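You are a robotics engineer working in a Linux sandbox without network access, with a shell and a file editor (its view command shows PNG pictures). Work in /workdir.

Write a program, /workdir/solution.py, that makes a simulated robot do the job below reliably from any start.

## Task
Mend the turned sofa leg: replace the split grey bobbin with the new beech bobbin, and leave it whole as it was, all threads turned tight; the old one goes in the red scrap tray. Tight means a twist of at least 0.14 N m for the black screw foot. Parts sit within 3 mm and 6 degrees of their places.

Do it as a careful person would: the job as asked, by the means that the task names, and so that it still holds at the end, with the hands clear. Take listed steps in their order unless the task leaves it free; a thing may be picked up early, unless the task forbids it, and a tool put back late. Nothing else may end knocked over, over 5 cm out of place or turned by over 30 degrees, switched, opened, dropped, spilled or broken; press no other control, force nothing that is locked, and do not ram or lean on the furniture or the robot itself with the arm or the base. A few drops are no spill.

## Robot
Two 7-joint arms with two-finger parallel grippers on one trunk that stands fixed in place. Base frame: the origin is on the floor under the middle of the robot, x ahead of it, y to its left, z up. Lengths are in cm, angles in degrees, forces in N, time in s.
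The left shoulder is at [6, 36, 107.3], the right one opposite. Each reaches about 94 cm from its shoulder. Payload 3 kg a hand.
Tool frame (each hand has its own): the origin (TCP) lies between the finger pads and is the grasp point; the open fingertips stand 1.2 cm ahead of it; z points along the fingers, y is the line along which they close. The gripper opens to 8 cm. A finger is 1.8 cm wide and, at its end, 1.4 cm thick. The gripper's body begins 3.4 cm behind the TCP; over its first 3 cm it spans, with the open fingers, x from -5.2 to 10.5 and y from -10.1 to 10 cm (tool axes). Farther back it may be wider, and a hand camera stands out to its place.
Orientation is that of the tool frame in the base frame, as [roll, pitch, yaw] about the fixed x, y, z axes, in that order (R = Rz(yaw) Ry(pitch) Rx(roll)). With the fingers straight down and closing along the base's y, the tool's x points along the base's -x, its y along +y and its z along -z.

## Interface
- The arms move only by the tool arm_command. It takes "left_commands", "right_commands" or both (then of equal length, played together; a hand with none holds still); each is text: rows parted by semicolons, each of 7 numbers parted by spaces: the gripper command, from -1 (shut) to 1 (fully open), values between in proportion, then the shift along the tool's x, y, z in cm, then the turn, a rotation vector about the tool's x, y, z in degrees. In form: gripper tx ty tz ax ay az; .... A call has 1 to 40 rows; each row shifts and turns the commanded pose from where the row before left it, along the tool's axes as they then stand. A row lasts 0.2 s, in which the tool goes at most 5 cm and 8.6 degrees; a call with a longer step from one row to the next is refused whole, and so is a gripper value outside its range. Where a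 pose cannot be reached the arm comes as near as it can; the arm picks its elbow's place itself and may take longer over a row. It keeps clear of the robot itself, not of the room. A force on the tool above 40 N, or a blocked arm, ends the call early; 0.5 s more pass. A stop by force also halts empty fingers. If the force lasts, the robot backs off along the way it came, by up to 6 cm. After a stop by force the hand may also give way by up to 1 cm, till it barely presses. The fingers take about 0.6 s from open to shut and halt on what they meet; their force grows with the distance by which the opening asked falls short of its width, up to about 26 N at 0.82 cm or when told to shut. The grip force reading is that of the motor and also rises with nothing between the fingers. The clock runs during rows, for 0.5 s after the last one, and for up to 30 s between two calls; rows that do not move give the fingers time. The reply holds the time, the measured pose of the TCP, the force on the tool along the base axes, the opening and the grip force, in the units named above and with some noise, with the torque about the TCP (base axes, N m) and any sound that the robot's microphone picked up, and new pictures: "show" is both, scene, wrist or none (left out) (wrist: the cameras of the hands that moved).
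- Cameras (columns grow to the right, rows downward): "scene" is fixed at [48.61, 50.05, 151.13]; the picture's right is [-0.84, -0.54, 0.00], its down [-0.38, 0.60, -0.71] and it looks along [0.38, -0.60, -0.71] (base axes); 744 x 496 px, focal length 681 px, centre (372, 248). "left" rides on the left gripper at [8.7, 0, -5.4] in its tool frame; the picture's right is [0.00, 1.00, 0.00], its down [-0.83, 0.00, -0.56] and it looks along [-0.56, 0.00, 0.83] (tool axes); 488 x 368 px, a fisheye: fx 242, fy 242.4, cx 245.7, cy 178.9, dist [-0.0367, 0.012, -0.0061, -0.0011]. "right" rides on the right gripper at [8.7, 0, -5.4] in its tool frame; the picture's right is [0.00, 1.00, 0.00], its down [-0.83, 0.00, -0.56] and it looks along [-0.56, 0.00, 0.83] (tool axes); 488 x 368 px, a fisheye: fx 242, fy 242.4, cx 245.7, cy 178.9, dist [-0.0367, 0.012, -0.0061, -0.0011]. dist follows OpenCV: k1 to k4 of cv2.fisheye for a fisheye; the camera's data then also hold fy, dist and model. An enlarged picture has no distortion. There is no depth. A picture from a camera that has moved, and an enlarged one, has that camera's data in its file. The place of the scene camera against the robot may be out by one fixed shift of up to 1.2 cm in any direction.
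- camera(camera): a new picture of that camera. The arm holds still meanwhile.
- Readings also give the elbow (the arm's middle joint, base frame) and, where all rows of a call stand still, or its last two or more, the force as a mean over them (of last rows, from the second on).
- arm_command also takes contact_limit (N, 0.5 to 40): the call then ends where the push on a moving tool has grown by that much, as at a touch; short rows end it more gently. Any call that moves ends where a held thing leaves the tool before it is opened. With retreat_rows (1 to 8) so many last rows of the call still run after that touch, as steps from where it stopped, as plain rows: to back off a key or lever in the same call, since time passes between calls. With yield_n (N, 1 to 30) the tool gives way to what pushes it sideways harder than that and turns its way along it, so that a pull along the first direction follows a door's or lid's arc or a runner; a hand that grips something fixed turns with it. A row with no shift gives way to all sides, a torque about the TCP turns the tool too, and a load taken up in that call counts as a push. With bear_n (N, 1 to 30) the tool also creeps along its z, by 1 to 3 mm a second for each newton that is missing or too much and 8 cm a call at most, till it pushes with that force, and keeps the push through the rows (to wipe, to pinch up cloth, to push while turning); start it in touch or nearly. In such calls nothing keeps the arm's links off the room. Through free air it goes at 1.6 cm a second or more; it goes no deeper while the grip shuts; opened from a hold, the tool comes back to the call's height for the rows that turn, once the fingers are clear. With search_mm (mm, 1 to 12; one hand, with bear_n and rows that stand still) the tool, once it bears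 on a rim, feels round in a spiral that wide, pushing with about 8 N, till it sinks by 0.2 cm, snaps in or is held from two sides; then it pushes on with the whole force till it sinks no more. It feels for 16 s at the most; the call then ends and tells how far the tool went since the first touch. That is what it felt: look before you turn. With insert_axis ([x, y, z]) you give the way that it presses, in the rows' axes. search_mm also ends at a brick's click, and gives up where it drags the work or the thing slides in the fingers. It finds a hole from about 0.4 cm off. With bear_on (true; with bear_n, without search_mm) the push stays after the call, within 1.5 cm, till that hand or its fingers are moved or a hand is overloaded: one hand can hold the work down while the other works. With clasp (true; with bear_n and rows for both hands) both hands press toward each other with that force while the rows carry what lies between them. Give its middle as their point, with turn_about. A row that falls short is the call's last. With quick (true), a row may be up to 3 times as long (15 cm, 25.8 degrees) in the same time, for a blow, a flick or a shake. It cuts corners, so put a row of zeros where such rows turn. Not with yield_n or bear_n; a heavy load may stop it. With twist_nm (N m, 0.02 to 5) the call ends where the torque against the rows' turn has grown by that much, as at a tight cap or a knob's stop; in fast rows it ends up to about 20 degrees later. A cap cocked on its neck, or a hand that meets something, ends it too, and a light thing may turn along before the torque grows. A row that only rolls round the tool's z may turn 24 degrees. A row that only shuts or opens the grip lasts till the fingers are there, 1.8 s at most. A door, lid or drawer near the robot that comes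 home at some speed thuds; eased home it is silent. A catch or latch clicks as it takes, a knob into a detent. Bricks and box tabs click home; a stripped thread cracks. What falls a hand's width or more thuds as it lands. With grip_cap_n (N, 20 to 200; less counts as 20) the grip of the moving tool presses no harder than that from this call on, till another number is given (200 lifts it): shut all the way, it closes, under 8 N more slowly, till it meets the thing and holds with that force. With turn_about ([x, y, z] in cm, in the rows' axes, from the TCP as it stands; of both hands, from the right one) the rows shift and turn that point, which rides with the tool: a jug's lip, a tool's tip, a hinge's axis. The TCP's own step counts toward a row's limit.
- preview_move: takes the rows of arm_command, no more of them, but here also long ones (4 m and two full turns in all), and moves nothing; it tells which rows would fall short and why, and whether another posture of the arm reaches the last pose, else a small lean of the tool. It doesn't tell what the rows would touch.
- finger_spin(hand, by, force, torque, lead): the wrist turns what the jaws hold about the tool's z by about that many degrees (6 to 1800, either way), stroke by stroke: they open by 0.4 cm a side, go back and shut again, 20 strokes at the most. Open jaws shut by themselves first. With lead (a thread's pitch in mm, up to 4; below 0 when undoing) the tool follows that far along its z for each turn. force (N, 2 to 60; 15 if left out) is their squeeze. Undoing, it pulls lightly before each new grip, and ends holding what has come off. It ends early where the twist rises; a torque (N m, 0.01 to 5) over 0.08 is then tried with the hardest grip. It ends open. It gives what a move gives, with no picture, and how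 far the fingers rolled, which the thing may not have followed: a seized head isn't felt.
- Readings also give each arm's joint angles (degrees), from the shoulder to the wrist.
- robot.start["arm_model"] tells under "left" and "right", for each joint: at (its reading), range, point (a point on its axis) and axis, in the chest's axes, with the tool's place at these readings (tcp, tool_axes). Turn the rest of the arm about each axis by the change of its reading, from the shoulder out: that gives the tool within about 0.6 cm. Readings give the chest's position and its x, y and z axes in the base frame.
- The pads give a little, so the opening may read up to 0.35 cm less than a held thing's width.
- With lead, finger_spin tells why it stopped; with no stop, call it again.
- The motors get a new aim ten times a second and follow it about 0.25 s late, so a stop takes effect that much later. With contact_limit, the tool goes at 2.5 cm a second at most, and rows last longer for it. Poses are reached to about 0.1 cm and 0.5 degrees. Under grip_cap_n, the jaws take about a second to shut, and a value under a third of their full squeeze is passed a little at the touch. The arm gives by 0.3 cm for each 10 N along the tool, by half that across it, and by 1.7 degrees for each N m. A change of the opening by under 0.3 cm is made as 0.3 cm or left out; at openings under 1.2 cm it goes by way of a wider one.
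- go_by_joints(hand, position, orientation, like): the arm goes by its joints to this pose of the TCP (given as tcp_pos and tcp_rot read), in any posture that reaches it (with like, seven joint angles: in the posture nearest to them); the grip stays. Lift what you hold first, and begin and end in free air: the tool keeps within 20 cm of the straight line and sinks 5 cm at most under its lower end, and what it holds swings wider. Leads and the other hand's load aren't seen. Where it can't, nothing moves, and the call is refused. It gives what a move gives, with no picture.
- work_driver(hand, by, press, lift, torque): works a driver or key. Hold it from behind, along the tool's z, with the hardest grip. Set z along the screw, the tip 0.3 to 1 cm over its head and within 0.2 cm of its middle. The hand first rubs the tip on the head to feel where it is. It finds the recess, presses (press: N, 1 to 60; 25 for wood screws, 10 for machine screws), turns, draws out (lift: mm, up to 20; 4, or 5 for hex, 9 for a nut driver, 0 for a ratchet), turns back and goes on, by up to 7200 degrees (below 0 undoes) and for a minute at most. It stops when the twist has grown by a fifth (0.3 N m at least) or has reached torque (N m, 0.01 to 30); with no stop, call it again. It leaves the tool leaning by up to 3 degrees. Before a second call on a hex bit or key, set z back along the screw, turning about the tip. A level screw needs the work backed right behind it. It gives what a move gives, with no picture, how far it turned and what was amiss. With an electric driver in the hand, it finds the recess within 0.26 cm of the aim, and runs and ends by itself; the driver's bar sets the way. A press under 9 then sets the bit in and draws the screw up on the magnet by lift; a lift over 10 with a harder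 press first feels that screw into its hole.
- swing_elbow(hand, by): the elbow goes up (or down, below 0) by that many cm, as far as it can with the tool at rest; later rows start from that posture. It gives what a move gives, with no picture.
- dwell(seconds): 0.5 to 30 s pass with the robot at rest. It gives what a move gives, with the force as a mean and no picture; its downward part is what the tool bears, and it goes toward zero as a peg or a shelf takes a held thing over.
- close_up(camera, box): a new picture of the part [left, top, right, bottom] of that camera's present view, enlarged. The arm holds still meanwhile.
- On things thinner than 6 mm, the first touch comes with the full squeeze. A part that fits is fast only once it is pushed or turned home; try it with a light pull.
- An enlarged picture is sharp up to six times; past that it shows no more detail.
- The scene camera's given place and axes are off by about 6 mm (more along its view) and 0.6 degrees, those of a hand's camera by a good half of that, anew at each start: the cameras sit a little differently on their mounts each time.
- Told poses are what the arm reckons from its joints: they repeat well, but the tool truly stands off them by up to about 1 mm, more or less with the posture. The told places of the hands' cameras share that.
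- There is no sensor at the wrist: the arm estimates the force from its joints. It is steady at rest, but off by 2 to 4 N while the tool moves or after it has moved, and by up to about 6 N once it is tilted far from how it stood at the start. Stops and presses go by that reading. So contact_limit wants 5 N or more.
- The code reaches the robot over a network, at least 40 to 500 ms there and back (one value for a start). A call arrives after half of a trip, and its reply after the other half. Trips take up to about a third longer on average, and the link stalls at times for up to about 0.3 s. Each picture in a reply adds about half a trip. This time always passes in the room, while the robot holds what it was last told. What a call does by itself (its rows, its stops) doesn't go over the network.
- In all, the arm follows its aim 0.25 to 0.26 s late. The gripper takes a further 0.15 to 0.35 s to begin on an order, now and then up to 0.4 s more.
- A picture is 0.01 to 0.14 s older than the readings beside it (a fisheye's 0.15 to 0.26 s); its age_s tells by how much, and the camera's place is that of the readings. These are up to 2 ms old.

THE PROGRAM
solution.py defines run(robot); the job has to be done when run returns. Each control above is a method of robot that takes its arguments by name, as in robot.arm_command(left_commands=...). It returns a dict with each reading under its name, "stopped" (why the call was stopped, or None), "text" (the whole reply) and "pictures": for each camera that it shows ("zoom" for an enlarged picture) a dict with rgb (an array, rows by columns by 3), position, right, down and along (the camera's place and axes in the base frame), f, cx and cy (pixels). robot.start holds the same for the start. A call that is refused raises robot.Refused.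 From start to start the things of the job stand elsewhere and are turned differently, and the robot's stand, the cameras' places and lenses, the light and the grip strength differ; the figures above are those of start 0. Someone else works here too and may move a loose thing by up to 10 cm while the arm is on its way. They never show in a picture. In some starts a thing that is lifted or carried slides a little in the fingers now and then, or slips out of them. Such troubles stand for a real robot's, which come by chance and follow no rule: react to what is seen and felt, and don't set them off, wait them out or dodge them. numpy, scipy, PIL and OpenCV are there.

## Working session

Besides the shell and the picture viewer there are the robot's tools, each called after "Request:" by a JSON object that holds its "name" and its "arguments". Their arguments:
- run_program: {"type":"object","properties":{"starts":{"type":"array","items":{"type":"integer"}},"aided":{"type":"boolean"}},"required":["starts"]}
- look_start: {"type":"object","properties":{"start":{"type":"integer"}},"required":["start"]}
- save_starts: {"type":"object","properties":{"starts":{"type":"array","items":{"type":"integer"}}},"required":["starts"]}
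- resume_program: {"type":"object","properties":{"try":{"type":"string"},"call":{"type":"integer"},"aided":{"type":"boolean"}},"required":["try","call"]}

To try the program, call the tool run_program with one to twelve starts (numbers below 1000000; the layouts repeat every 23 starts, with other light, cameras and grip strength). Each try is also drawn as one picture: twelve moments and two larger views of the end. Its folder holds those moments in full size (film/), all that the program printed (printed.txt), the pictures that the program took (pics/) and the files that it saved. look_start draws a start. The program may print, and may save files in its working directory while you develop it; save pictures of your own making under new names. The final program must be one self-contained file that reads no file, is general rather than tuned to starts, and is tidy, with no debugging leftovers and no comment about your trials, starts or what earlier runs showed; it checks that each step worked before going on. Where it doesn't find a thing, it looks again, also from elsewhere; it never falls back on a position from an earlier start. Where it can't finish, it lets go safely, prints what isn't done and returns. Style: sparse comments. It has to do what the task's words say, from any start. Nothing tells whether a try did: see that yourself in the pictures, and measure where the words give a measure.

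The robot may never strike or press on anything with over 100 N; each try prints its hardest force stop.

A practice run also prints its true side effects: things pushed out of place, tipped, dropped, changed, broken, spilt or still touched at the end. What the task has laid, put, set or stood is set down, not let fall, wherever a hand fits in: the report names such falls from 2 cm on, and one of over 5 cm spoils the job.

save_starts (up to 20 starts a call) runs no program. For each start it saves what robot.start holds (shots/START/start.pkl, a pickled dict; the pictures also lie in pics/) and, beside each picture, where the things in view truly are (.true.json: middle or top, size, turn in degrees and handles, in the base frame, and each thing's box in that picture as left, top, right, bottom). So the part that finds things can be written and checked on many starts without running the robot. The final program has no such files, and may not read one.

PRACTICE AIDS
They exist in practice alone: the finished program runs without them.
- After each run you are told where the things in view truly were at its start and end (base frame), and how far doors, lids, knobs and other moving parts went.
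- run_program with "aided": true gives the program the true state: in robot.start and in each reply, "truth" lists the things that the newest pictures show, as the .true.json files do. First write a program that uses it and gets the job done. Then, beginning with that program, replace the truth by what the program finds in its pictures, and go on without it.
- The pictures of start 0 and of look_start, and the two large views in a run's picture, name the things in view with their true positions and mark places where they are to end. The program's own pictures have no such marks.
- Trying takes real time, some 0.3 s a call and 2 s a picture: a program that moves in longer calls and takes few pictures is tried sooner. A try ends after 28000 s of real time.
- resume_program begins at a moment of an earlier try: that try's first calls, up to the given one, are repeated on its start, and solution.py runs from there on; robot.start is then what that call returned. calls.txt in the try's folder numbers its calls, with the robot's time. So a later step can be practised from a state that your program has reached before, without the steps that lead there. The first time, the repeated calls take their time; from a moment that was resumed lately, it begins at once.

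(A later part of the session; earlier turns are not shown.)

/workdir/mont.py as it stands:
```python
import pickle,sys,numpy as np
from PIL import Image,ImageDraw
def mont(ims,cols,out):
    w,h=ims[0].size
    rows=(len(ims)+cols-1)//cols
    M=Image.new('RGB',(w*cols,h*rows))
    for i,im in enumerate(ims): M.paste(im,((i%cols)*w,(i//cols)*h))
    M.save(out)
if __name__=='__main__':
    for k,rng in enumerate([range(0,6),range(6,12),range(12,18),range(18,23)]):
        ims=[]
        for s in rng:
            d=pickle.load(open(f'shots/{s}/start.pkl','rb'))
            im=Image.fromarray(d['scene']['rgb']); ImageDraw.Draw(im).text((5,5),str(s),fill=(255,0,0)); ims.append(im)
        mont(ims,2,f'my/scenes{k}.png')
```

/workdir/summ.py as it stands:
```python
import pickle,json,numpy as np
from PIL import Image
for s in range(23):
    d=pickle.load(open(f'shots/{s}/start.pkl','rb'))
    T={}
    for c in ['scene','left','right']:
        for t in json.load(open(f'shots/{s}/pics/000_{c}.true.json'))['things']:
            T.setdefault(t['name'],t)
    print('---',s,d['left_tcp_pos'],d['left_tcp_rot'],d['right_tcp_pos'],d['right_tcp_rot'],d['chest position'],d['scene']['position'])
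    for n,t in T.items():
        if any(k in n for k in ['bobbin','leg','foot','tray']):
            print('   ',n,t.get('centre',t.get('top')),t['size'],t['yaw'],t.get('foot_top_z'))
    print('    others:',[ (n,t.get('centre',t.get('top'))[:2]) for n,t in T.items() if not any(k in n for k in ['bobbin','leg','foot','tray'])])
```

```bash
cd /workdir; sed -i "s/d\['scene'\]/d['pictures']['scene']/" summ.py mont.py; python3 summ.py; python3 mont.py
```

```text
--- 0 [50.65, 23.82, 105.89] [-180.0, 0.2, -180.0] [50.47, -28.27, 113.2] [-180.0, 0.0, 180.0] [-0.01, -0.01, 107.3] [ 48.61  50.05 151.13]
    new beech bobbin [63.3, -0.6, 74.2] [5.0, 4.8, 2.5] -139.0 [73.0, 75.5]
    dark leg collar [76.5, 1.5, 77.8] [4.4, 4.2, 1.0] -90.0 [77.3, 78.3]
    grey leg baluster [76.5, 1.5, 79.6] [4.2, 4.0, 2.6] -90.0 [78.3, 80.9]
    white leg bead [76.5, 1.5, 81.5] [3.4, 3.2, 1.2] -90.0 [80.9, 82.1]
    brass leg ferrule [76.5, 1.5, 82.6] [2.6, 2.5, 1.0] -90.0 [82.1, 83.1]
    black screw foot [76.5, 1.5, 84.1] [3.2, 3.2, 1.8] -90.0 [83.2, 85.0]
    split grey bobbin [76.5, 1.5, 76.0] [5.0, 4.8, 2.5] -90.0 [74.8, 77.3]
    scrap tray [78.4, -13.1, 73.4] [9.4, 9.4] -85.0 None
    others: [('green velvet swatch', [64.0, 28.8]), ('teal corduroy swatch', [62.0, 36.4]), ('brass post cap', [60.0, 42.8]), ('ribbed card rest', [72.0, 32.6]), ('red canvas swatch', [78.0, 28.8]), ('blue twill swatch', [78.2, 36.4])]
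--- 1 [56.96, 19.51, 110.43] [180.0, 0.0, -180.0] [57.64, -30.13, 113.24] [-180.0, 0.0, -180.0] [-0.0, 0.02, 107.29] [ 41.44  57.08 136.42]
    new beech bobbin [67.2, 11.5, 74.2] [5.0, 4.8, 2.5] -21.0 [73.0, 75.5]
    dark leg collar [76.5, 1.5, 77.8] [4.4, 4.2, 1.0] -90.0 [77.3, 78.3]
    grey leg baluster [76.5, 1.5, 79.6] [4.2, 4.0, 2.6] -90.0 [78.3, 80.9]
    white leg bead [76.5, 1.5, 81.5] [3.4, 3.2, 1.2] -90.0 [80.9, 82.1]
    brass leg ferrule [76.5, 1.5, 82.6] [2.6, 2.5, 1.0] -90.0 [82.1, 83.1]
    black screw foot [76.5, 1.5, 84.1] [3.2, 3.2, 1.8] -90.0 [83.2, 85.0]
    split grey bobbin [76.5, 1.5, 76.0] [5.0, 4.8, 2.5] -90.0 [74.8, 77.3]
    scrap tray [71.0, -11.4, 73.4] [9.4, 9.4] -109.0 None
    others: [('green velvet swatch', [64.0, 28.8]), ('teal corduroy swatch', [62.0, 36.4]), ('ribbed card rest', [72.0, 32.6]), ('red canvas swatch', [78.0, 28.8]), ('brass post cap', [60.0, 42.8])]
--- 2 [47.92, 19.0, 111.74] [-180.0, 0.0, 180.0] [61.14, -20.38, 103.21] [-180.0, 0.1, -180.0] [-0.01, -0.03, 107.3] [ 51.1   57.24 141.29]
    new beech bobbin [84.2, 0.9, 74.2] [5.0, 4.8, 2.5] -111.0 [73.0, 75.5]
    dark leg collar [76.5, 1.5, 77.8] [4.4, 4.2, 1.0] -90.0 [77.3, 78.3]
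    grey leg baluster [76.5, 1.5, 79.6] [4.2, 4.0, 2.6] -90.0 [78.3, 80.9]
    white leg bead [76.5, 1.5, 81.5] [3.4, 3.2, 1.2] -90.0 [80.9, 82.1]
    brass leg ferrule [76.5, 1.5, 82.6] [2.6, 2.5, 1.0] -90.0 [82.1, 83.1]
    black screw foot [76.5, 1.5, 84.1] [3.2, 3.2, 1.8] -90.0 [83.2, 85.0]
    split grey bobbin [76.5, 1.5, 76.0] [5.0, 4.8, 2.5] -90.0 [74.8, 77.3]
    scrap tray [76.1, -12.2, 73.4] [9.4, 9.4] -77.0 None
    red scrap tray [76.1, -12.2, 74.4] [10.0, 10.0, 2.8] -77.0 [73.0, 75.8]
    others: [('green velvet swatch', [64.0, 28.8]), ('teal corduroy swatch', [62.0, 36.4])]
--- 3 [59.22, 26.34, 105.44] [179.9, 0.1, 179.9] [48.88, -20.81, 113.22] [-180.0, 0.0, -180.0] [0.01, 0.01, 107.29] [ 35.95 -55.37 137.31]
    new beech bobbin [83.8, 15.0, 74.2] [5.0, 4.8, 2.5] -77.0 [73.0, 75.5]
    dark leg collar [76.5, 1.5, 77.8] [4.4, 4.2, 1.0] -90.0 [77.3, 78.3]
    grey leg baluster [76.5, 1.5, 79.6] [4.2, 4.0, 2.6] -90.0 [78.3, 80.9]
    white leg bead [76.5, 1.5, 81.5] [3.4, 3.2, 1.2] -90.0 [80.9, 82.1]
    brass leg ferrule [76.5, 1.5, 82.6] [2.6, 2.5, 1.0] -90.0 [82.1, 83.1]
    black screw foot [76.5, 1.5, 84.1] [3.2, 3.2, 1.8] -90.0 [83.2, 85.0]
    split grey bobbin [76.5, 1.5, 76.0] [5.0, 4.8, 2.5] -90.0 [74.8, 77.3]
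    scrap tray [76.2, -13.3, 73.4] [9.4, 9.4] -99.0 None
    others: [('green velvet swatch', [64.0, 28.8]), ('teal corduroy swatch', [62.0, 36.4]), ('ribbed card rest', [72.0, 32.6]), ('brass post cap', [60.0, 42.8]), ('red canvas swatch', [78.0, 28.8]), ('blue twill swatch', [78.2, 36.4]), ('sample book back board', [74.2, 45.2])]
--- 4 [54.46, 15.79, 113.38] [180.0, 0.0, 179.8] [47.43, -19.84, 112.04] [180.0, 0.0, -180.0] [-0.0, 0.01, 107.3] [ 43.19  58.81 137.01]
    new beech bobbin [65.0, -10.0, 74.2] [5.0, 4.8, 2.5] 124.0 [73.0, 75.5]
    dark leg collar [76.5, 1.5, 77.8] [4.4, 4.2, 1.0] -90.0 [77.3, 78.3]
    grey leg baluster [76.5, 1.5, 79.6] [4.2, 4.0, 2.6] -90.0 [78.3, 80.9]
    white leg bead [76.5, 1.5, 81.5] [3.4, 3.2, 1.2] -90.0 [80.9, 82.1]
    brass leg ferrule [76.5, 1.5, 82.6] [2.6, 2.5, 1.0] -90.0 [82.1, 83.1]
    black screw foot [76.5, 1.5, 84.1] [3.2, 3.2, 1.8] -90.0 [83.2, 85.0]
    split grey bobbin [76.5, 1.5, 76.0] [5.0, 4.8, 2.5] -90.0 [74.8, 77.3]
    scrap tray [81.4, -12.3, 73.4] [9.4, 9.4] -92.0 None
    others: [('green velvet swatch', [64.0, 28.8]), ('teal corduroy swatch', [62.0, 36.4])]
--- 5 [65.01, 23.05, 113.13] [180.0, 0.0, -180.0] [54.86, -25.39, 103.35] [-179.9, 0.1, -179.9] [0.0, -0.0, 107.3] [ 27.73  53.07 141.38]
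    new beech bobbin [63.9, -3.0, 74.2] [5.0, 4.8, 2.5] 173.0 [73.0, 75.5]
    dark leg collar [76.5, -8.5, 77.8] [4.4, 4.2, 1.0] -90.0 [77.3, 78.3]
    grey leg baluster [76.5, -8.5, 79.6] [4.2, 4.0, 2.6] -90.0 [78.3, 80.9]
    white leg bead [76.5, -8.5, 81.5] [3.4, 3.2, 1.2] -90.0 [80.9, 82.1]
    brass leg ferrule [76.5, -8.5, 82.6] [2.6, 2.5, 1.0] -90.0 [82.1, 83.1]
    black screw foot [76.5, -8.5, 84.1] [3.2, 3.2, 1.8] -90.0 [83.2, 85.0]
    split grey bobbin [76.5, -8.5, 76.0] [5.0, 4.8, 2.5] -90.0 [74.8, 77.3]
    scrap tray [64.8, -17.2, 73.4] [9.4, 9.4] -84.0 None
    red scrap tray [64.8, -17.2, 74.4] [10.0, 10.0, 2.8] -84.0 [73.0, 75.8]
    others: [('green velvet swatch', [64.0, 18.8]), ('teal corduroy swatch', [62.0, 26.4]), ('ribbed card rest', [72.0, 22.6]), ('brass post cap', [60.0, 32.8]), ('blue twill swatch', [78.2, 26.4]), ('red canvas swatch', [78.0, 18.8]), ('sample book back board', [74.2, 35.2])]
--- 6 [53.21, 24.42, 105.54] [-180.0, 0.0, 180.0] [54.5, -24.91, 111.71] [-180.0, 0.0, 180.0] [-0.01, 0.01, 107.31] [  -0.75 -110.26  172.04]
    new beech bobbin [81.9, 18.1, 74.2] [5.0, 4.8, 2.5] -26.0 [73.0, 75.5]
    dark leg collar [76.5, 1.5, 77.8] [4.4, 4.2, 1.0] -90.0 [77.3, 78.3]
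    grey leg baluster [76.5, 1.5, 79.6] [4.2, 4.0, 2.6] -90.0 [78.3, 80.9]
    white leg bead [76.5, 1.5, 81.5] [3.4, 3.2, 1.2] -90.0 [80.9, 82.1]
    brass leg ferrule [76.5, 1.5, 82.6] [2.6, 2.5, 1.0] -90.0 [82.1, 83.1]
    black screw foot [76.5, 1.5, 84.1] [3.2, 3.2, 1.8] -90.0 [83.2, 85.0]
    split grey bobbin [76.5, 1.5, 76.0] [5.0, 4.8, 2.5] -90.0 [74.8, 77.3]
    scrap tray [79.2, -11.6, 73.4] [9.4, 9.4] -118.0 None
    others: [('green velvet swatch', [64.0, 28.8]), ('teal corduroy swatch', [62.0, 36.4]), ('brass post cap', [60.0, 42.8]), ('ribbed card rest', [72.0, 32.6]), ('red canvas swatch', [78.0, 28.8]), ('blue twill swatch', [78.2, 36.4]), ('sample book back board', [74.2, 45.2])]
--- 7 [54.55, 30.71, 107.91] [-180.0, 0.0, -180.0] [58.52, -22.45, 107.93] [-180.0, 0.0, -180.0] [-0.02, 0.0, 107.3] [ 48.76  65.5  134.81]
    new beech bobbin [69.9, 12.0, 74.2] [5.0, 4.8, 2.5] -89.0 [73.0, 75.5]
    dark leg collar [76.5, 1.5, 77.8] [4.4, 4.2, 1.0] -90.0 [77.3, 78.3]
    grey leg baluster [76.5, 1.5, 79.6] [4.2, 4.0, 2.6] -90.0 [78.3, 80.9]
    white leg bead [76.5, 1.5, 81.5] [3.4, 3.2, 1.2] -90.0 [80.9, 82.1]
    brass leg ferrule [76.5, 1.5, 82.6] [2.6, 2.5, 1.0] -90.0 [82.1, 83.1]
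    black screw foot [76.5, 1.5, 84.1] [3.2, 3.2, 1.8] -90.0 [83.2, 85.0]
    split grey bobbin [76.5, 1.5, 76.0] [5.0, 4.8, 2.5] -90.0 [74.8, 77.3]
    scrap tray [80.0, -9.9, 73.4] [9.4, 9.4] -74.0 None
    others: [('teal corduroy swatch', [62.0, 36.4]), ('green velvet swatch', [64.0, 28.8]), ('brass post cap', [60.0, 42.8]), ('ribbed card rest', [72.0, 32.6]), ('red canvas swatch', [78.0, 28.8]), ('blue twill swatch', [78.2, 36.4]), ('pink linen swatch', [63.3, 54.0])]
--- 8 [48.18, 21.55, 103.88] [180.0, -0.1, 179.9] [50.14, -26.23, 107.29] [-180.0, 0.0, -180.0] [-0.01, 0.01, 107.31] [ 46.21  57.91 134.65]
    new beech bobbin [82.5, 11.5, 74.2] [5.0, 4.8, 2.5] -134.0 [73.0, 75.5]
    dark leg collar [76.5, -3.5, 77.8] [4.4, 4.2, 1.0] -90.0 [77.3, 78.3]
    grey leg baluster [76.5, -3.5, 79.6] [4.2, 4.0, 2.6] -90.0 [78.3, 80.9]
    white leg bead [76.5, -3.5, 81.5] [3.4, 3.2, 1.2] -90.0 [80.9, 82.1]
    brass leg ferrule [76.5, -3.5, 82.6] [2.6, 2.5, 1.0] -90.0 [82.1, 83.1]
    black screw foot [76.5, -3.5, 84.1] [3.2, 3.2, 1.8] -90.0 [83.2, 85.0]
    split grey bobbin [76.5, -3.5, 76.0] [5.0, 4.8, 2.5] -90.0 [74.8, 77.3]
    scrap tray [75.4, -15.1, 73.4] [9.4, 9.4] -83.0 None
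    others: [('green velvet swatch', [64.0, 23.8]), ('teal corduroy swatch', [62.0, 31.4]), ('brass post cap', [60.0, 37.8]), ('ribbed card rest', [72.0, 27.6]), ('red canvas swatch', [78.0, 23.8]), ('pink linen swatch', [63.3, 49.0]), ('blue twill swatch', [78.2, 31.4])]
--- 9 [53.08, 19.34, 108.57] [180.0, 0.0, 180.0] [61.13, -22.19, 110.28] [-180.0, 0.0, 180.0] [-0.01, -0.0, 107.29] [ 55.16  52.18 143.6 ]
    new beech bobbin [81.5, 11.6, 74.2] [5.0, 4.8, 2.5] 159.0 [73.0, 75.5]
    dark leg collar [76.5, 1.5, 77.8] [4.4, 4.2, 1.0] -90.0 [77.3, 78.3]
    grey leg baluster [76.5, 1.5, 79.6] [4.2, 4.0, 2.6] -90.0 [78.3, 80.9]
    white leg bead [76.5, 1.5, 81.5] [3.4, 3.2, 1.2] -90.0 [80.9, 82.1]
    brass leg ferrule [76.5, 1.5, 82.6] [2.6, 2.5, 1.0] -90.0 [82.1, 83.1]
    black screw foot [76.5, 1.5, 84.1] [3.2, 3.2, 1.8] -90.0 [83.2, 85.0]
    split grey bobbin [76.5, 1.5, 76.0] [5.0, 4.8, 2.5] -90.0 [74.8, 77.3]
    scrap tray [75.2, -12.1, 73.4] [9.4, 9.4] -106.0 None
    red scrap tray [75.2, -12.1, 74.4] [10.0, 10.0, 2.8] -106.0 [73.0, 75.8]
    others: [('green velvet swatch', [64.0, 28.8]), ('teal corduroy swatch', [62.0, 36.4]), ('ribbed card rest', [72.0, 32.6]), ('brass post cap', [60.0, 42.8]), ('red canvas swatch', [78.0, 28.8])]
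--- 10 [60.13, 33.72, 110.33] [-180.0, 0.0, 180.0] [62.48, -19.95, 109.18] [-180.0, 0.0, -180.0] [-0.01, 0.0, 107.31] [ 34.05 -49.09 133.86]
    new beech bobbin [81.3, 15.1, 74.2] [5.0, 4.8, 2.5] 48.0 [73.0, 75.5]
    dark leg collar [76.5, 1.5, 77.8] [4.4, 4.2, 1.0] -90.0 [77.3, 78.3]
    grey leg baluster [76.5, 1.5, 79.6] [4.2, 4.0, 2.6] -90.0 [78.3, 80.9]
    white leg bead [76.5, 1.5, 81.5] [3.4, 3.2, 1.2] -90.0 [80.9, 82.1]
    brass leg ferrule [76.5, 1.5, 82.6] [2.6, 2.5, 1.0] -90.0 [82.1, 83.1]
    black screw foot [76.5, 1.5, 84.1] [3.2, 3.2, 1.8] -90.0 [83.2, 85.0]
    split grey bobbin [76.5, 1.5, 76.0] [5.0, 4.8, 2.5] -90.0 [74.8, 77.3]
    scrap tray [72.4, -11.8, 73.4] [9.4, 9.4] -62.0 None
    red scrap tray [72.4, -11.8, 74.4] [10.0, 10.0, 2.8] -62.0 [73.0, 75.8]
    others: [('teal corduroy swatch', [62.0, 36.4]), ('green velvet swatch', [64.0, 28.8]), ('brass post cap', [60.0, 42.8]), ('ribbed card rest', [72.0, 32.6]), ('blue twill swatch', [78.2, 36.4]), ('red canvas swatch', [78.0, 28.8])]
--- 11 [60.08, 30.72, 106.34] [180.0, 0.0, -179.9] [55.57, -19.57, 111.21] [180.0, 0.0, 180.0] [-0.01, -0.01, 107.3] [  4.76 -99.8  186.  ]
    new beech bobbin [68.3, 19.4, 74.2] [5.0, 4.8, 2.5] 52.0 [73.0, 75.5]
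    dark leg collar [76.5, 1.5, 77.8] [4.4, 4.2, 1.0] -90.0 [77.3, 78.3]
    grey leg baluster [76.5, 1.5, 79.6] [4.2, 4.0, 2.6] -90.0 [78.3, 80.9]
    white leg bead [76.5, 1.5, 81.5] [3.4, 3.2, 1.2] -90.0 [80.9, 82.1]
    brass leg ferrule [76.5, 1.5, 82.6] [2.6, 2.5, 1.0] -90.0 [82.1, 83.1]
    black screw foot [76.5, 1.5, 84.1] [3.2, 3.2, 1.8] -90.0 [83.2, 85.0]
    split grey bobbin [76.5, 1.5, 76.0] [5.0, 4.8, 2.5] -90.0 [74.8, 77.3]
    scrap tray [73.2, -12.4, 73.4] [9.4, 9.4] -79.0 None
    others: [('green velvet swatch', [64.0, 28.8]), ('teal corduroy swatch', [62.0, 36.4]), ('brass post cap', [60.0, 42.8]), ('ribbed card rest', [72.0, 32.6]), ('red canvas swatch', [78.0, 28.8]), ('blue twill swatch', [78.2, 36.4]), ('sample book back board', [74.2, 45.2])]
--- 12 [61.14, 25.3, 106.98] [-179.9, 0.0, -179.9] [48.75, -25.04, 105.3] [180.0, 0.0, 180.0] [0.01, 0.01, 107.31] [ 50.38 -43.12 155.98]
    new beech bobbin [64.1, 9.9, 74.2] [5.0, 4.8, 2.5] 23.0 [73.0, 75.5]
    dark leg collar [76.5, 1.5, 77.8] [4.4, 4.2, 1.0] -90.0 [77.3, 78.3]
    grey leg baluster [76.5, 1.5, 79.6] [4.2, 4.0, 2.6] -90.0 [78.3, 80.9]
    white leg bead [76.5, 1.5, 81.5] [3.4, 3.2, 1.2] -90.0 [80.9, 82.1]
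    brass leg ferrule [76.5, 1.5, 82.6] [2.6, 2.5, 1.0] -90.0 [82.1, 83.1]
    black screw foot [76.5, 1.5, 84.1] [3.2, 3.2, 1.8] -90.0 [83.2, 85.0]
    split grey bobbin [76.5, 1.5, 76.0] [5.0, 4.8, 2.5] -90.0 [74.8, 77.3]
    scrap tray [79.0, -12.5, 73.4] [9.4, 9.4] -104.0 None
    others: [('green velvet swatch', [64.0, 28.8]), ('teal corduroy swatch', [62.0, 36.4]), ('ribbed card rest', [72.0, 32.6]), ('red canvas swatch', [78.0, 28.8]), ('brass post cap', [60.0, 42.8]), ('blue twill swatch', [78.2, 36.4]), ('sample book back board', [74.2, 45.2])]
--- 13 [57.98, 26.24, 103.28] [-180.0, 0.0, -180.0] [60.73, -33.5, 108.6] [-180.0, 0.0, -180.0] [-0.0, -0.01, 107.3] [-12.46 -74.15 148.97]
    new beech bobbin [59.1, 0.6, 74.2] [5.0, 4.8, 2.5] -14.0 [73.0, 75.5]
    dark leg collar [76.5, 1.5, 77.8] [4.4, 4.2, 1.0] -90.0 [77.3, 78.3]
    grey leg baluster [76.5, 1.5, 79.6] [4.2, 4.0, 2.6] -90.0 [78.3, 80.9]
    white leg bead [76.5, 1.5, 81.5] [3.4, 3.2, 1.2] -90.0 [80.9, 82.1]
    brass leg ferrule [76.5, 1.5, 82.6] [2.6, 2.5, 1.0] -90.0 [82.1, 83.1]
    black screw foot [76.5, 1.5, 84.1] [3.2, 3.2, 1.8] -90.0 [83.2, 85.0]
    split grey bobbin [76.5, 1.5, 76.0] [5.0, 4.8, 2.5] -90.0 [74.8, 77.3]
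    scrap tray [73.6, -12.3, 73.4] [9.4, 9.4] -90.0 None
    others: [('green velvet swatch', [64.0, 28.8]), ('teal corduroy swatch', [62.0, 36.4]), ('ribbed card rest', [72.0, 32.6]), ('brass post cap', [60.0, 42.8]), ('red canvas swatch', [78.0, 28.8]), ('blue twill swatch', [78.2, 36.4]), ('sample book back board', [74.2, 45.2])]
--- 14 [60.41, 31.26, 111.96] [179.9, 0.1, 179.8] [56.21, -24.46, 109.25] [180.0, 0.0, -180.0] [0.0, -0.01, 107.29] [ 39.04 -76.5  167.98]
    new beech bobbin [67.0, 10.2, 74.2] [5.0, 4.8, 2.5] -43.0 [73.0, 75.5]
    dark leg collar [76.5, 1.5, 77.8] [4.4, 4.2, 1.0] -90.0 [77.3, 78.3]
    grey leg baluster [76.5, 1.5, 79.6] [4.2, 4.0, 2.6] -90.0 [78.3, 80.9]
    white leg bead [76.5, 1.5, 81.5] [3.4, 3.2, 1.2] -90.0 [80.9, 82.1]
    brass leg ferrule [76.5, 1.5, 82.6] [2.6, 2.5, 1.0] -90.0 [82.1, 83.1]
    black screw foot [76.5, 1.5, 84.1] [3.2, 3.2, 1.8] -90.0 [83.2, 85.0]
    split grey bobbin [76.5, 1.5, 76.0] [5.0, 4.8, 2.5] -90.0 [74.8, 77.3]
    scrap tray [78.2, -12.4, 73.4] [9.4, 9.4] -74.0 None
    others: [('green velvet swatch', [64.0, 28.8]), ('teal corduroy swatch', [62.0, 36.4]), ('brass post cap', [60.0, 42.8]), ('ribbed card rest', [72.0, 32.6]), ('red canvas swatch', [78.0, 28.8]), ('blue twill swatch', [78.2, 36.4]), ('sample book back board', [74.2, 45.2])]
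--- 15 [53.22, 22.03, 111.95] [-180.0, 0.0, 179.9] [55.96, -26.53, 106.96] [-180.0, 0.0, 180.0] [-0.01, 0.01, 107.3] [ 21.98  77.29 215.14]
    new beech bobbin [78.8, 19.5, 74.2] [5.0, 4.8, 2.5] 18.0 [73.0, 75.5]
    dark leg collar [76.5, 1.5, 77.8] [4.4, 4.2, 1.0] -90.0 [77.3, 78.3]
    grey leg baluster [76.5, 1.5, 79.6] [4.2, 4.0, 2.6] -90.0 [78.3, 80.9]
    white leg bead [76.5, 1.5, 81.5] [3.4, 3.2, 1.2] -90.0 [80.9, 82.1]
    brass leg ferrule [76.5, 1.5, 82.6] [2.6, 2.5, 1.0] -90.0 [82.1, 83.1]
    black screw foot [76.5, 1.5, 84.1] [3.2, 3.2, 1.8] -90.0 [83.2, 85.0]
    split grey bobbin [76.5, 1.5, 76.0] [5.0, 4.8, 2.5] -90.0 [74.8, 77.3]
    scrap tray [75.4, -12.8, 73.4] [9.4, 9.4] -97.0 None
    red scrap tray [75.4, -12.8, 74.4] [10.0, 10.0, 2.8] -97.0 [73.0, 75.8]
    others: [('green velvet swatch', [64.0, 28.8]), ('teal corduroy swatch', [62.0, 36.4]), ('brass post cap', [60.0, 42.8]), ('ribbed card rest', [72.0, 32.6])]
--- 16 [52.36, 27.35, 104.4] [-180.0, 0.0, 180.0] [50.95, -18.58, 105.69] [-180.0, 0.0, -180.0] [0.01, 0.0, 107.3] [ 48.13  42.9  154.85]
    new beech bobbin [83.8, 3.9, 74.2] [5.0, 4.8, 2.5] -29.0 [73.0, 75.5]
    dark leg collar [76.5, 1.5, 77.8] [4.4, 4.2, 1.0] -90.0 [77.3, 78.3]
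    grey leg baluster [76.5, 1.5, 79.6] [4.2, 4.0, 2.6] -90.0 [78.3, 80.9]
    white leg bead [76.5, 1.5, 81.5] [3.4, 3.2, 1.2] -90.0 [80.9, 82.1]
    brass leg ferrule [76.5, 1.5, 82.6] [2.6, 2.5, 1.0] -90.0 [82.1, 83.1]
    black screw foot [76.5, 1.5, 84.1] [3.2, 3.2, 1.8] -90.0 [83.2, 85.0]
    split grey bobbin [76.5, 1.5, 76.0] [5.0, 4.8, 2.5] -90.0 [74.8, 77.3]
    scrap tray [81.5, -13.6, 73.4] [9.4, 9.4] -92.0 None
    others: [('green velvet swatch', [64.0, 28.8]), ('teal corduroy swatch', [62.0, 36.4]), ('brass post cap', [60.0, 42.8]), ('ribbed card rest', [72.0, 32.6]), ('red canvas swatch', [78.0, 28.8]), ('blue twill swatch', [78.2, 36.4]), ('pink linen swatch', [63.3, 54.0])]
--- 17 [55.1, 19.28, 105.23] [-180.0, 0.0, -180.0] [56.29, -24.24, 112.94] [180.0, 0.0, -179.9] [-0.0, 0.0, 107.31] [ 48.78  40.61 152.25]
    new beech bobbin [71.3, -12.4, 74.2] [5.0, 4.8, 2.5] 110.0 [73.0, 75.5]
    dark leg collar [76.5, 1.5, 77.8] [4.4, 4.2, 1.0] -90.0 [77.3, 78.3]
    grey leg baluster [76.5, 1.5, 79.6] [4.2, 4.0, 2.6] -90.0 [78.3, 80.9]
    white leg bead [76.5, 1.5, 81.5] [3.4, 3.2, 1.2] -90.0 [80.9, 82.1]
    brass leg ferrule [76.5, 1.5, 82.6] [2.6, 2.5, 1.0] -90.0 [82.1, 83.1]
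    black screw foot [76.5, 1.5, 84.1] [3.2, 3.2, 1.8] -90.0 [83.2, 85.0]
    split grey bobbin [76.5, 1.5, 76.0] [5.0, 4.8, 2.5] -90.0 [74.8, 77.3]
    scrap tray [81.5, -12.5, 73.4] [9.4, 9.4] -90.0 None
    others: [('green velvet swatch', [64.0, 28.8]), ('teal corduroy swatch', [62.0, 36.4]), ('ribbed card rest', [72.0, 32.6]), ('red canvas swatch', [78.0, 28.8]), ('brass post cap', [60.0, 42.8]), ('blue twill swatch', [78.2, 36.4])]
--- 18 [49.02, 18.23, 107.82] [179.8, 0.3, 179.5] [56.36, -22.15, 102.94] [180.0, 0.0, -180.0] [0.02, -0.01, 107.3] [ 39.49  80.49 160.67]
    new beech bobbin [75.9, 9.3, 74.2] [5.0, 4.8, 2.5] 8.0 [73.0, 75.5]
    dark leg collar [76.5, -3.5, 77.8] [4.4, 4.2, 1.0] -90.0 [77.3, 78.3]
    grey leg baluster [76.5, -3.5, 79.6] [4.2, 4.0, 2.6] -90.0 [78.3, 80.9]
    white leg bead [76.5, -3.5, 81.5] [3.4, 3.2, 1.2] -90.0 [80.9, 82.1]
    brass leg ferrule [76.5, -3.5, 82.6] [2.6, 2.5, 1.0] -90.0 [82.1, 83.1]
    black screw foot [76.5, -3.5, 84.1] [3.2, 3.2, 1.8] -90.0 [83.2, 85.0]
    split grey bobbin [76.5, -3.5, 76.0] [5.0, 4.8, 2.5] -90.0 [74.8, 77.3]
    scrap tray [71.9, -15.7, 73.4] [9.4, 9.4] -100.0 None
    red scrap tray [71.9, -15.7, 74.4] [10.0, 10.0, 2.8] -100.0 [73.0, 75.8]
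    others: [('green velvet swatch', [64.0, 23.8]), ('teal corduroy swatch', [62.0, 31.4]), ('brass post cap', [60.0, 37.8]), ('ribbed card rest', [72.0, 27.6]), ('red canvas swatch', [78.0, 23.8])]
--- 19 [48.81, 26.94, 109.62] [180.0, 0.0, -180.0] [46.91, -23.2, 103.99] [180.0, 0.0, 180.0] [0.0, -0.02, 107.29] [ 41.9   57.3  142.99]
    new beech bobbin [74.3, 16.2, 74.2] [5.0, 4.8, 2.5] 69.0 [73.0, 75.5]
    dark leg collar [76.5, 1.5, 77.8] [4.4, 4.2, 1.0] -90.0 [77.3, 78.3]
    grey leg baluster [76.5, 1.5, 79.6] [4.2, 4.0, 2.6] -90.0 [78.3, 80.9]
    white leg bead [76.5, 1.5, 81.5] [3.4, 3.2, 1.2] -90.0 [80.9, 82.1]
    brass leg ferrule [76.5, 1.5, 82.6] [2.6, 2.5, 1.0] -90.0 [82.1, 83.1]
    black screw foot [76.5, 1.5, 84.1] [3.2, 3.2, 1.8] -90.0 [83.2, 85.0]
    split grey bobbin [76.5, 1.5, 76.0] [5.0, 4.8, 2.5] -90.0 [74.8, 77.3]
    scrap tray [74.8, -11.2, 73.4] [9.4, 9.4] -84.0 None
    red scrap tray [74.8, -11.2, 74.4] [10.0, 10.0, 2.8] -84.0 [73.0, 75.8]
    others: [('green velvet swatch', [64.0, 28.8]), ('teal corduroy swatch', [62.0, 36.4]), ('brass post cap', [60.0, 42.8]), ('ribbed card rest', [72.0, 32.6])]
--- 20 [53.19, 20.22, 109.96] [-180.0, 0.0, 180.0] [62.39, -23.17, 105.85] [-180.0, 0.0, 180.0] [-0.02, -0.01, 107.3] [ 48.2   50.86 146.3 ]
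    new beech bobbin [67.0, 8.9, 74.2] [5.0, 4.8, 2.5] 60.0 [73.0, 75.5]
    dark leg collar [76.5, 1.5, 77.8] [4.4, 4.2, 1.0] -90.0 [77.3, 78.3]
    grey leg baluster [76.5, 1.5, 79.6] [4.2, 4.0, 2.6] -90.0 [78.3, 80.9]
    white leg bead [76.5, 1.5, 81.5] [3.4, 3.2, 1.2] -90.0 [80.9, 82.1]
    brass leg ferrule [76.5, 1.5, 82.6] [2.6, 2.5, 1.0] -90.0 [82.1, 83.1]
    black screw foot [76.5, 1.5, 84.1] [3.2, 3.2, 1.8] -90.0 [83.2, 85.0]
    split grey bobbin [76.5, 1.5, 76.0] [5.0, 4.8, 2.5] -90.0 [74.8, 77.3]
    scrap tray [75.2, -11.8, 73.4] [9.4, 9.4] -51.0 None
    red scrap tray [75.2, -11.8, 74.4] [10.0, 10.0, 2.8] -51.0 [73.0, 75.8]
    others: [('green velvet swatch', [64.0, 28.8]), ('teal corduroy swatch', [62.0, 36.4]), ('ribbed card rest', [72.0, 32.6]), ('brass post cap', [60.0, 42.8]), ('red canvas swatch', [78.0, 28.8])]
--- 21 [68.59, 13.33, 105.41] [-180.0, 0.0, -179.9] [51.04, -28.97, 109.26] [180.0, 0.0, 180.0] [-0.0, -0.0, 107.31] [ 45.2  -67.6  132.86]
    new beech bobbin [84.7, -7.5, 74.2] [5.0, 4.8, 2.5] 54.0 [73.0, 75.5]
    dark leg collar [76.5, -8.5, 77.8] [4.4, 4.2, 1.0] -90.0 [77.3, 78.3]
    grey leg baluster [76.5, -8.5, 79.6] [4.2, 4.0, 2.6] -90.0 [78.3, 80.9]
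    white leg bead [76.5, -8.5, 81.5] [3.4, 3.2, 1.2] -90.0 [80.9, 82.1]
    brass leg ferrule [76.5, -8.5, 82.6] [2.6, 2.5, 1.0] -90.0 [82.1, 83.1]
    black screw foot [76.5, -8.5, 84.1] [3.2, 3.2, 1.8] -90.0 [83.2, 85.0]
    split grey bobbin [76.5, -8.5, 76.0] [5.0, 4.8, 2.5] -90.0 [74.8, 77.3]
    scrap tray [80.3, -20.7, 73.4] [9.4, 9.4] -66.0 None
    others: [('green velvet swatch', [64.0, 18.8]), ('red canvas swatch', [78.0, 18.8]), ('ribbed card rest', [72.0, 22.6]), ('teal corduroy swatch', [62.0, 26.4]), ('blue twill swatch', [78.2, 26.4]), ('brass post cap', [60.0, 32.8]), ('sample book back board', [74.2, 35.2])]
--- 22 [64.18, 23.96, 103.78] [-179.9, 0.1, -180.0] [55.49, -23.51, 107.82] [179.9, 0.0, 180.0] [0.02, 0.01, 107.31] [ 22.28 -95.18 205.82]
    new beech bobbin [83.2, 7.5, 74.2] [5.0, 4.8, 2.5] -171.0 [73.0, 75.5]
    dark leg collar [76.5, -3.5, 77.8] [4.4, 4.2, 1.0] -90.0 [77.3, 78.3]
    grey leg baluster [76.5, -3.5, 79.6] [4.2, 4.0, 2.6] -90.0 [78.3, 80.9]
    white leg bead [76.5, -3.5, 81.5] [3.4, 3.2, 1.2] -90.0 [80.9, 82.1]
    brass leg ferrule [76.5, -3.5, 82.6] [2.6, 2.5, 1.0] -90.0 [82.1, 83.1]
    black screw foot [76.5, -3.5, 84.1] [3.2, 3.2, 1.8] -90.0 [83.2, 85.0]
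    split grey bobbin [76.5, -3.5, 76.0] [5.0, 4.8, 2.5] -90.0 [74.8, 77.3]
    scrap tray [66.7, 9.9, 73.4] [9.4, 9.4] -74.0 None
    red scrap tray [66.7, 9.9, 74.4] [10.0, 10.0, 2.8] -74.0 [73.0, 75.8]
    others: [('green velvet swatch', [64.0, 23.8]), ('teal corduroy swatch', [62.0, 31.4]), ('ribbed card rest', [72.0, 27.6]), ('red canvas swatch', [78.0, 23.8]), ('blue twill swatch', [78.2, 31.4]), ('brass post cap', [60.0, 37.8]), ('sample book back board', [74.2, 40.2])]
```

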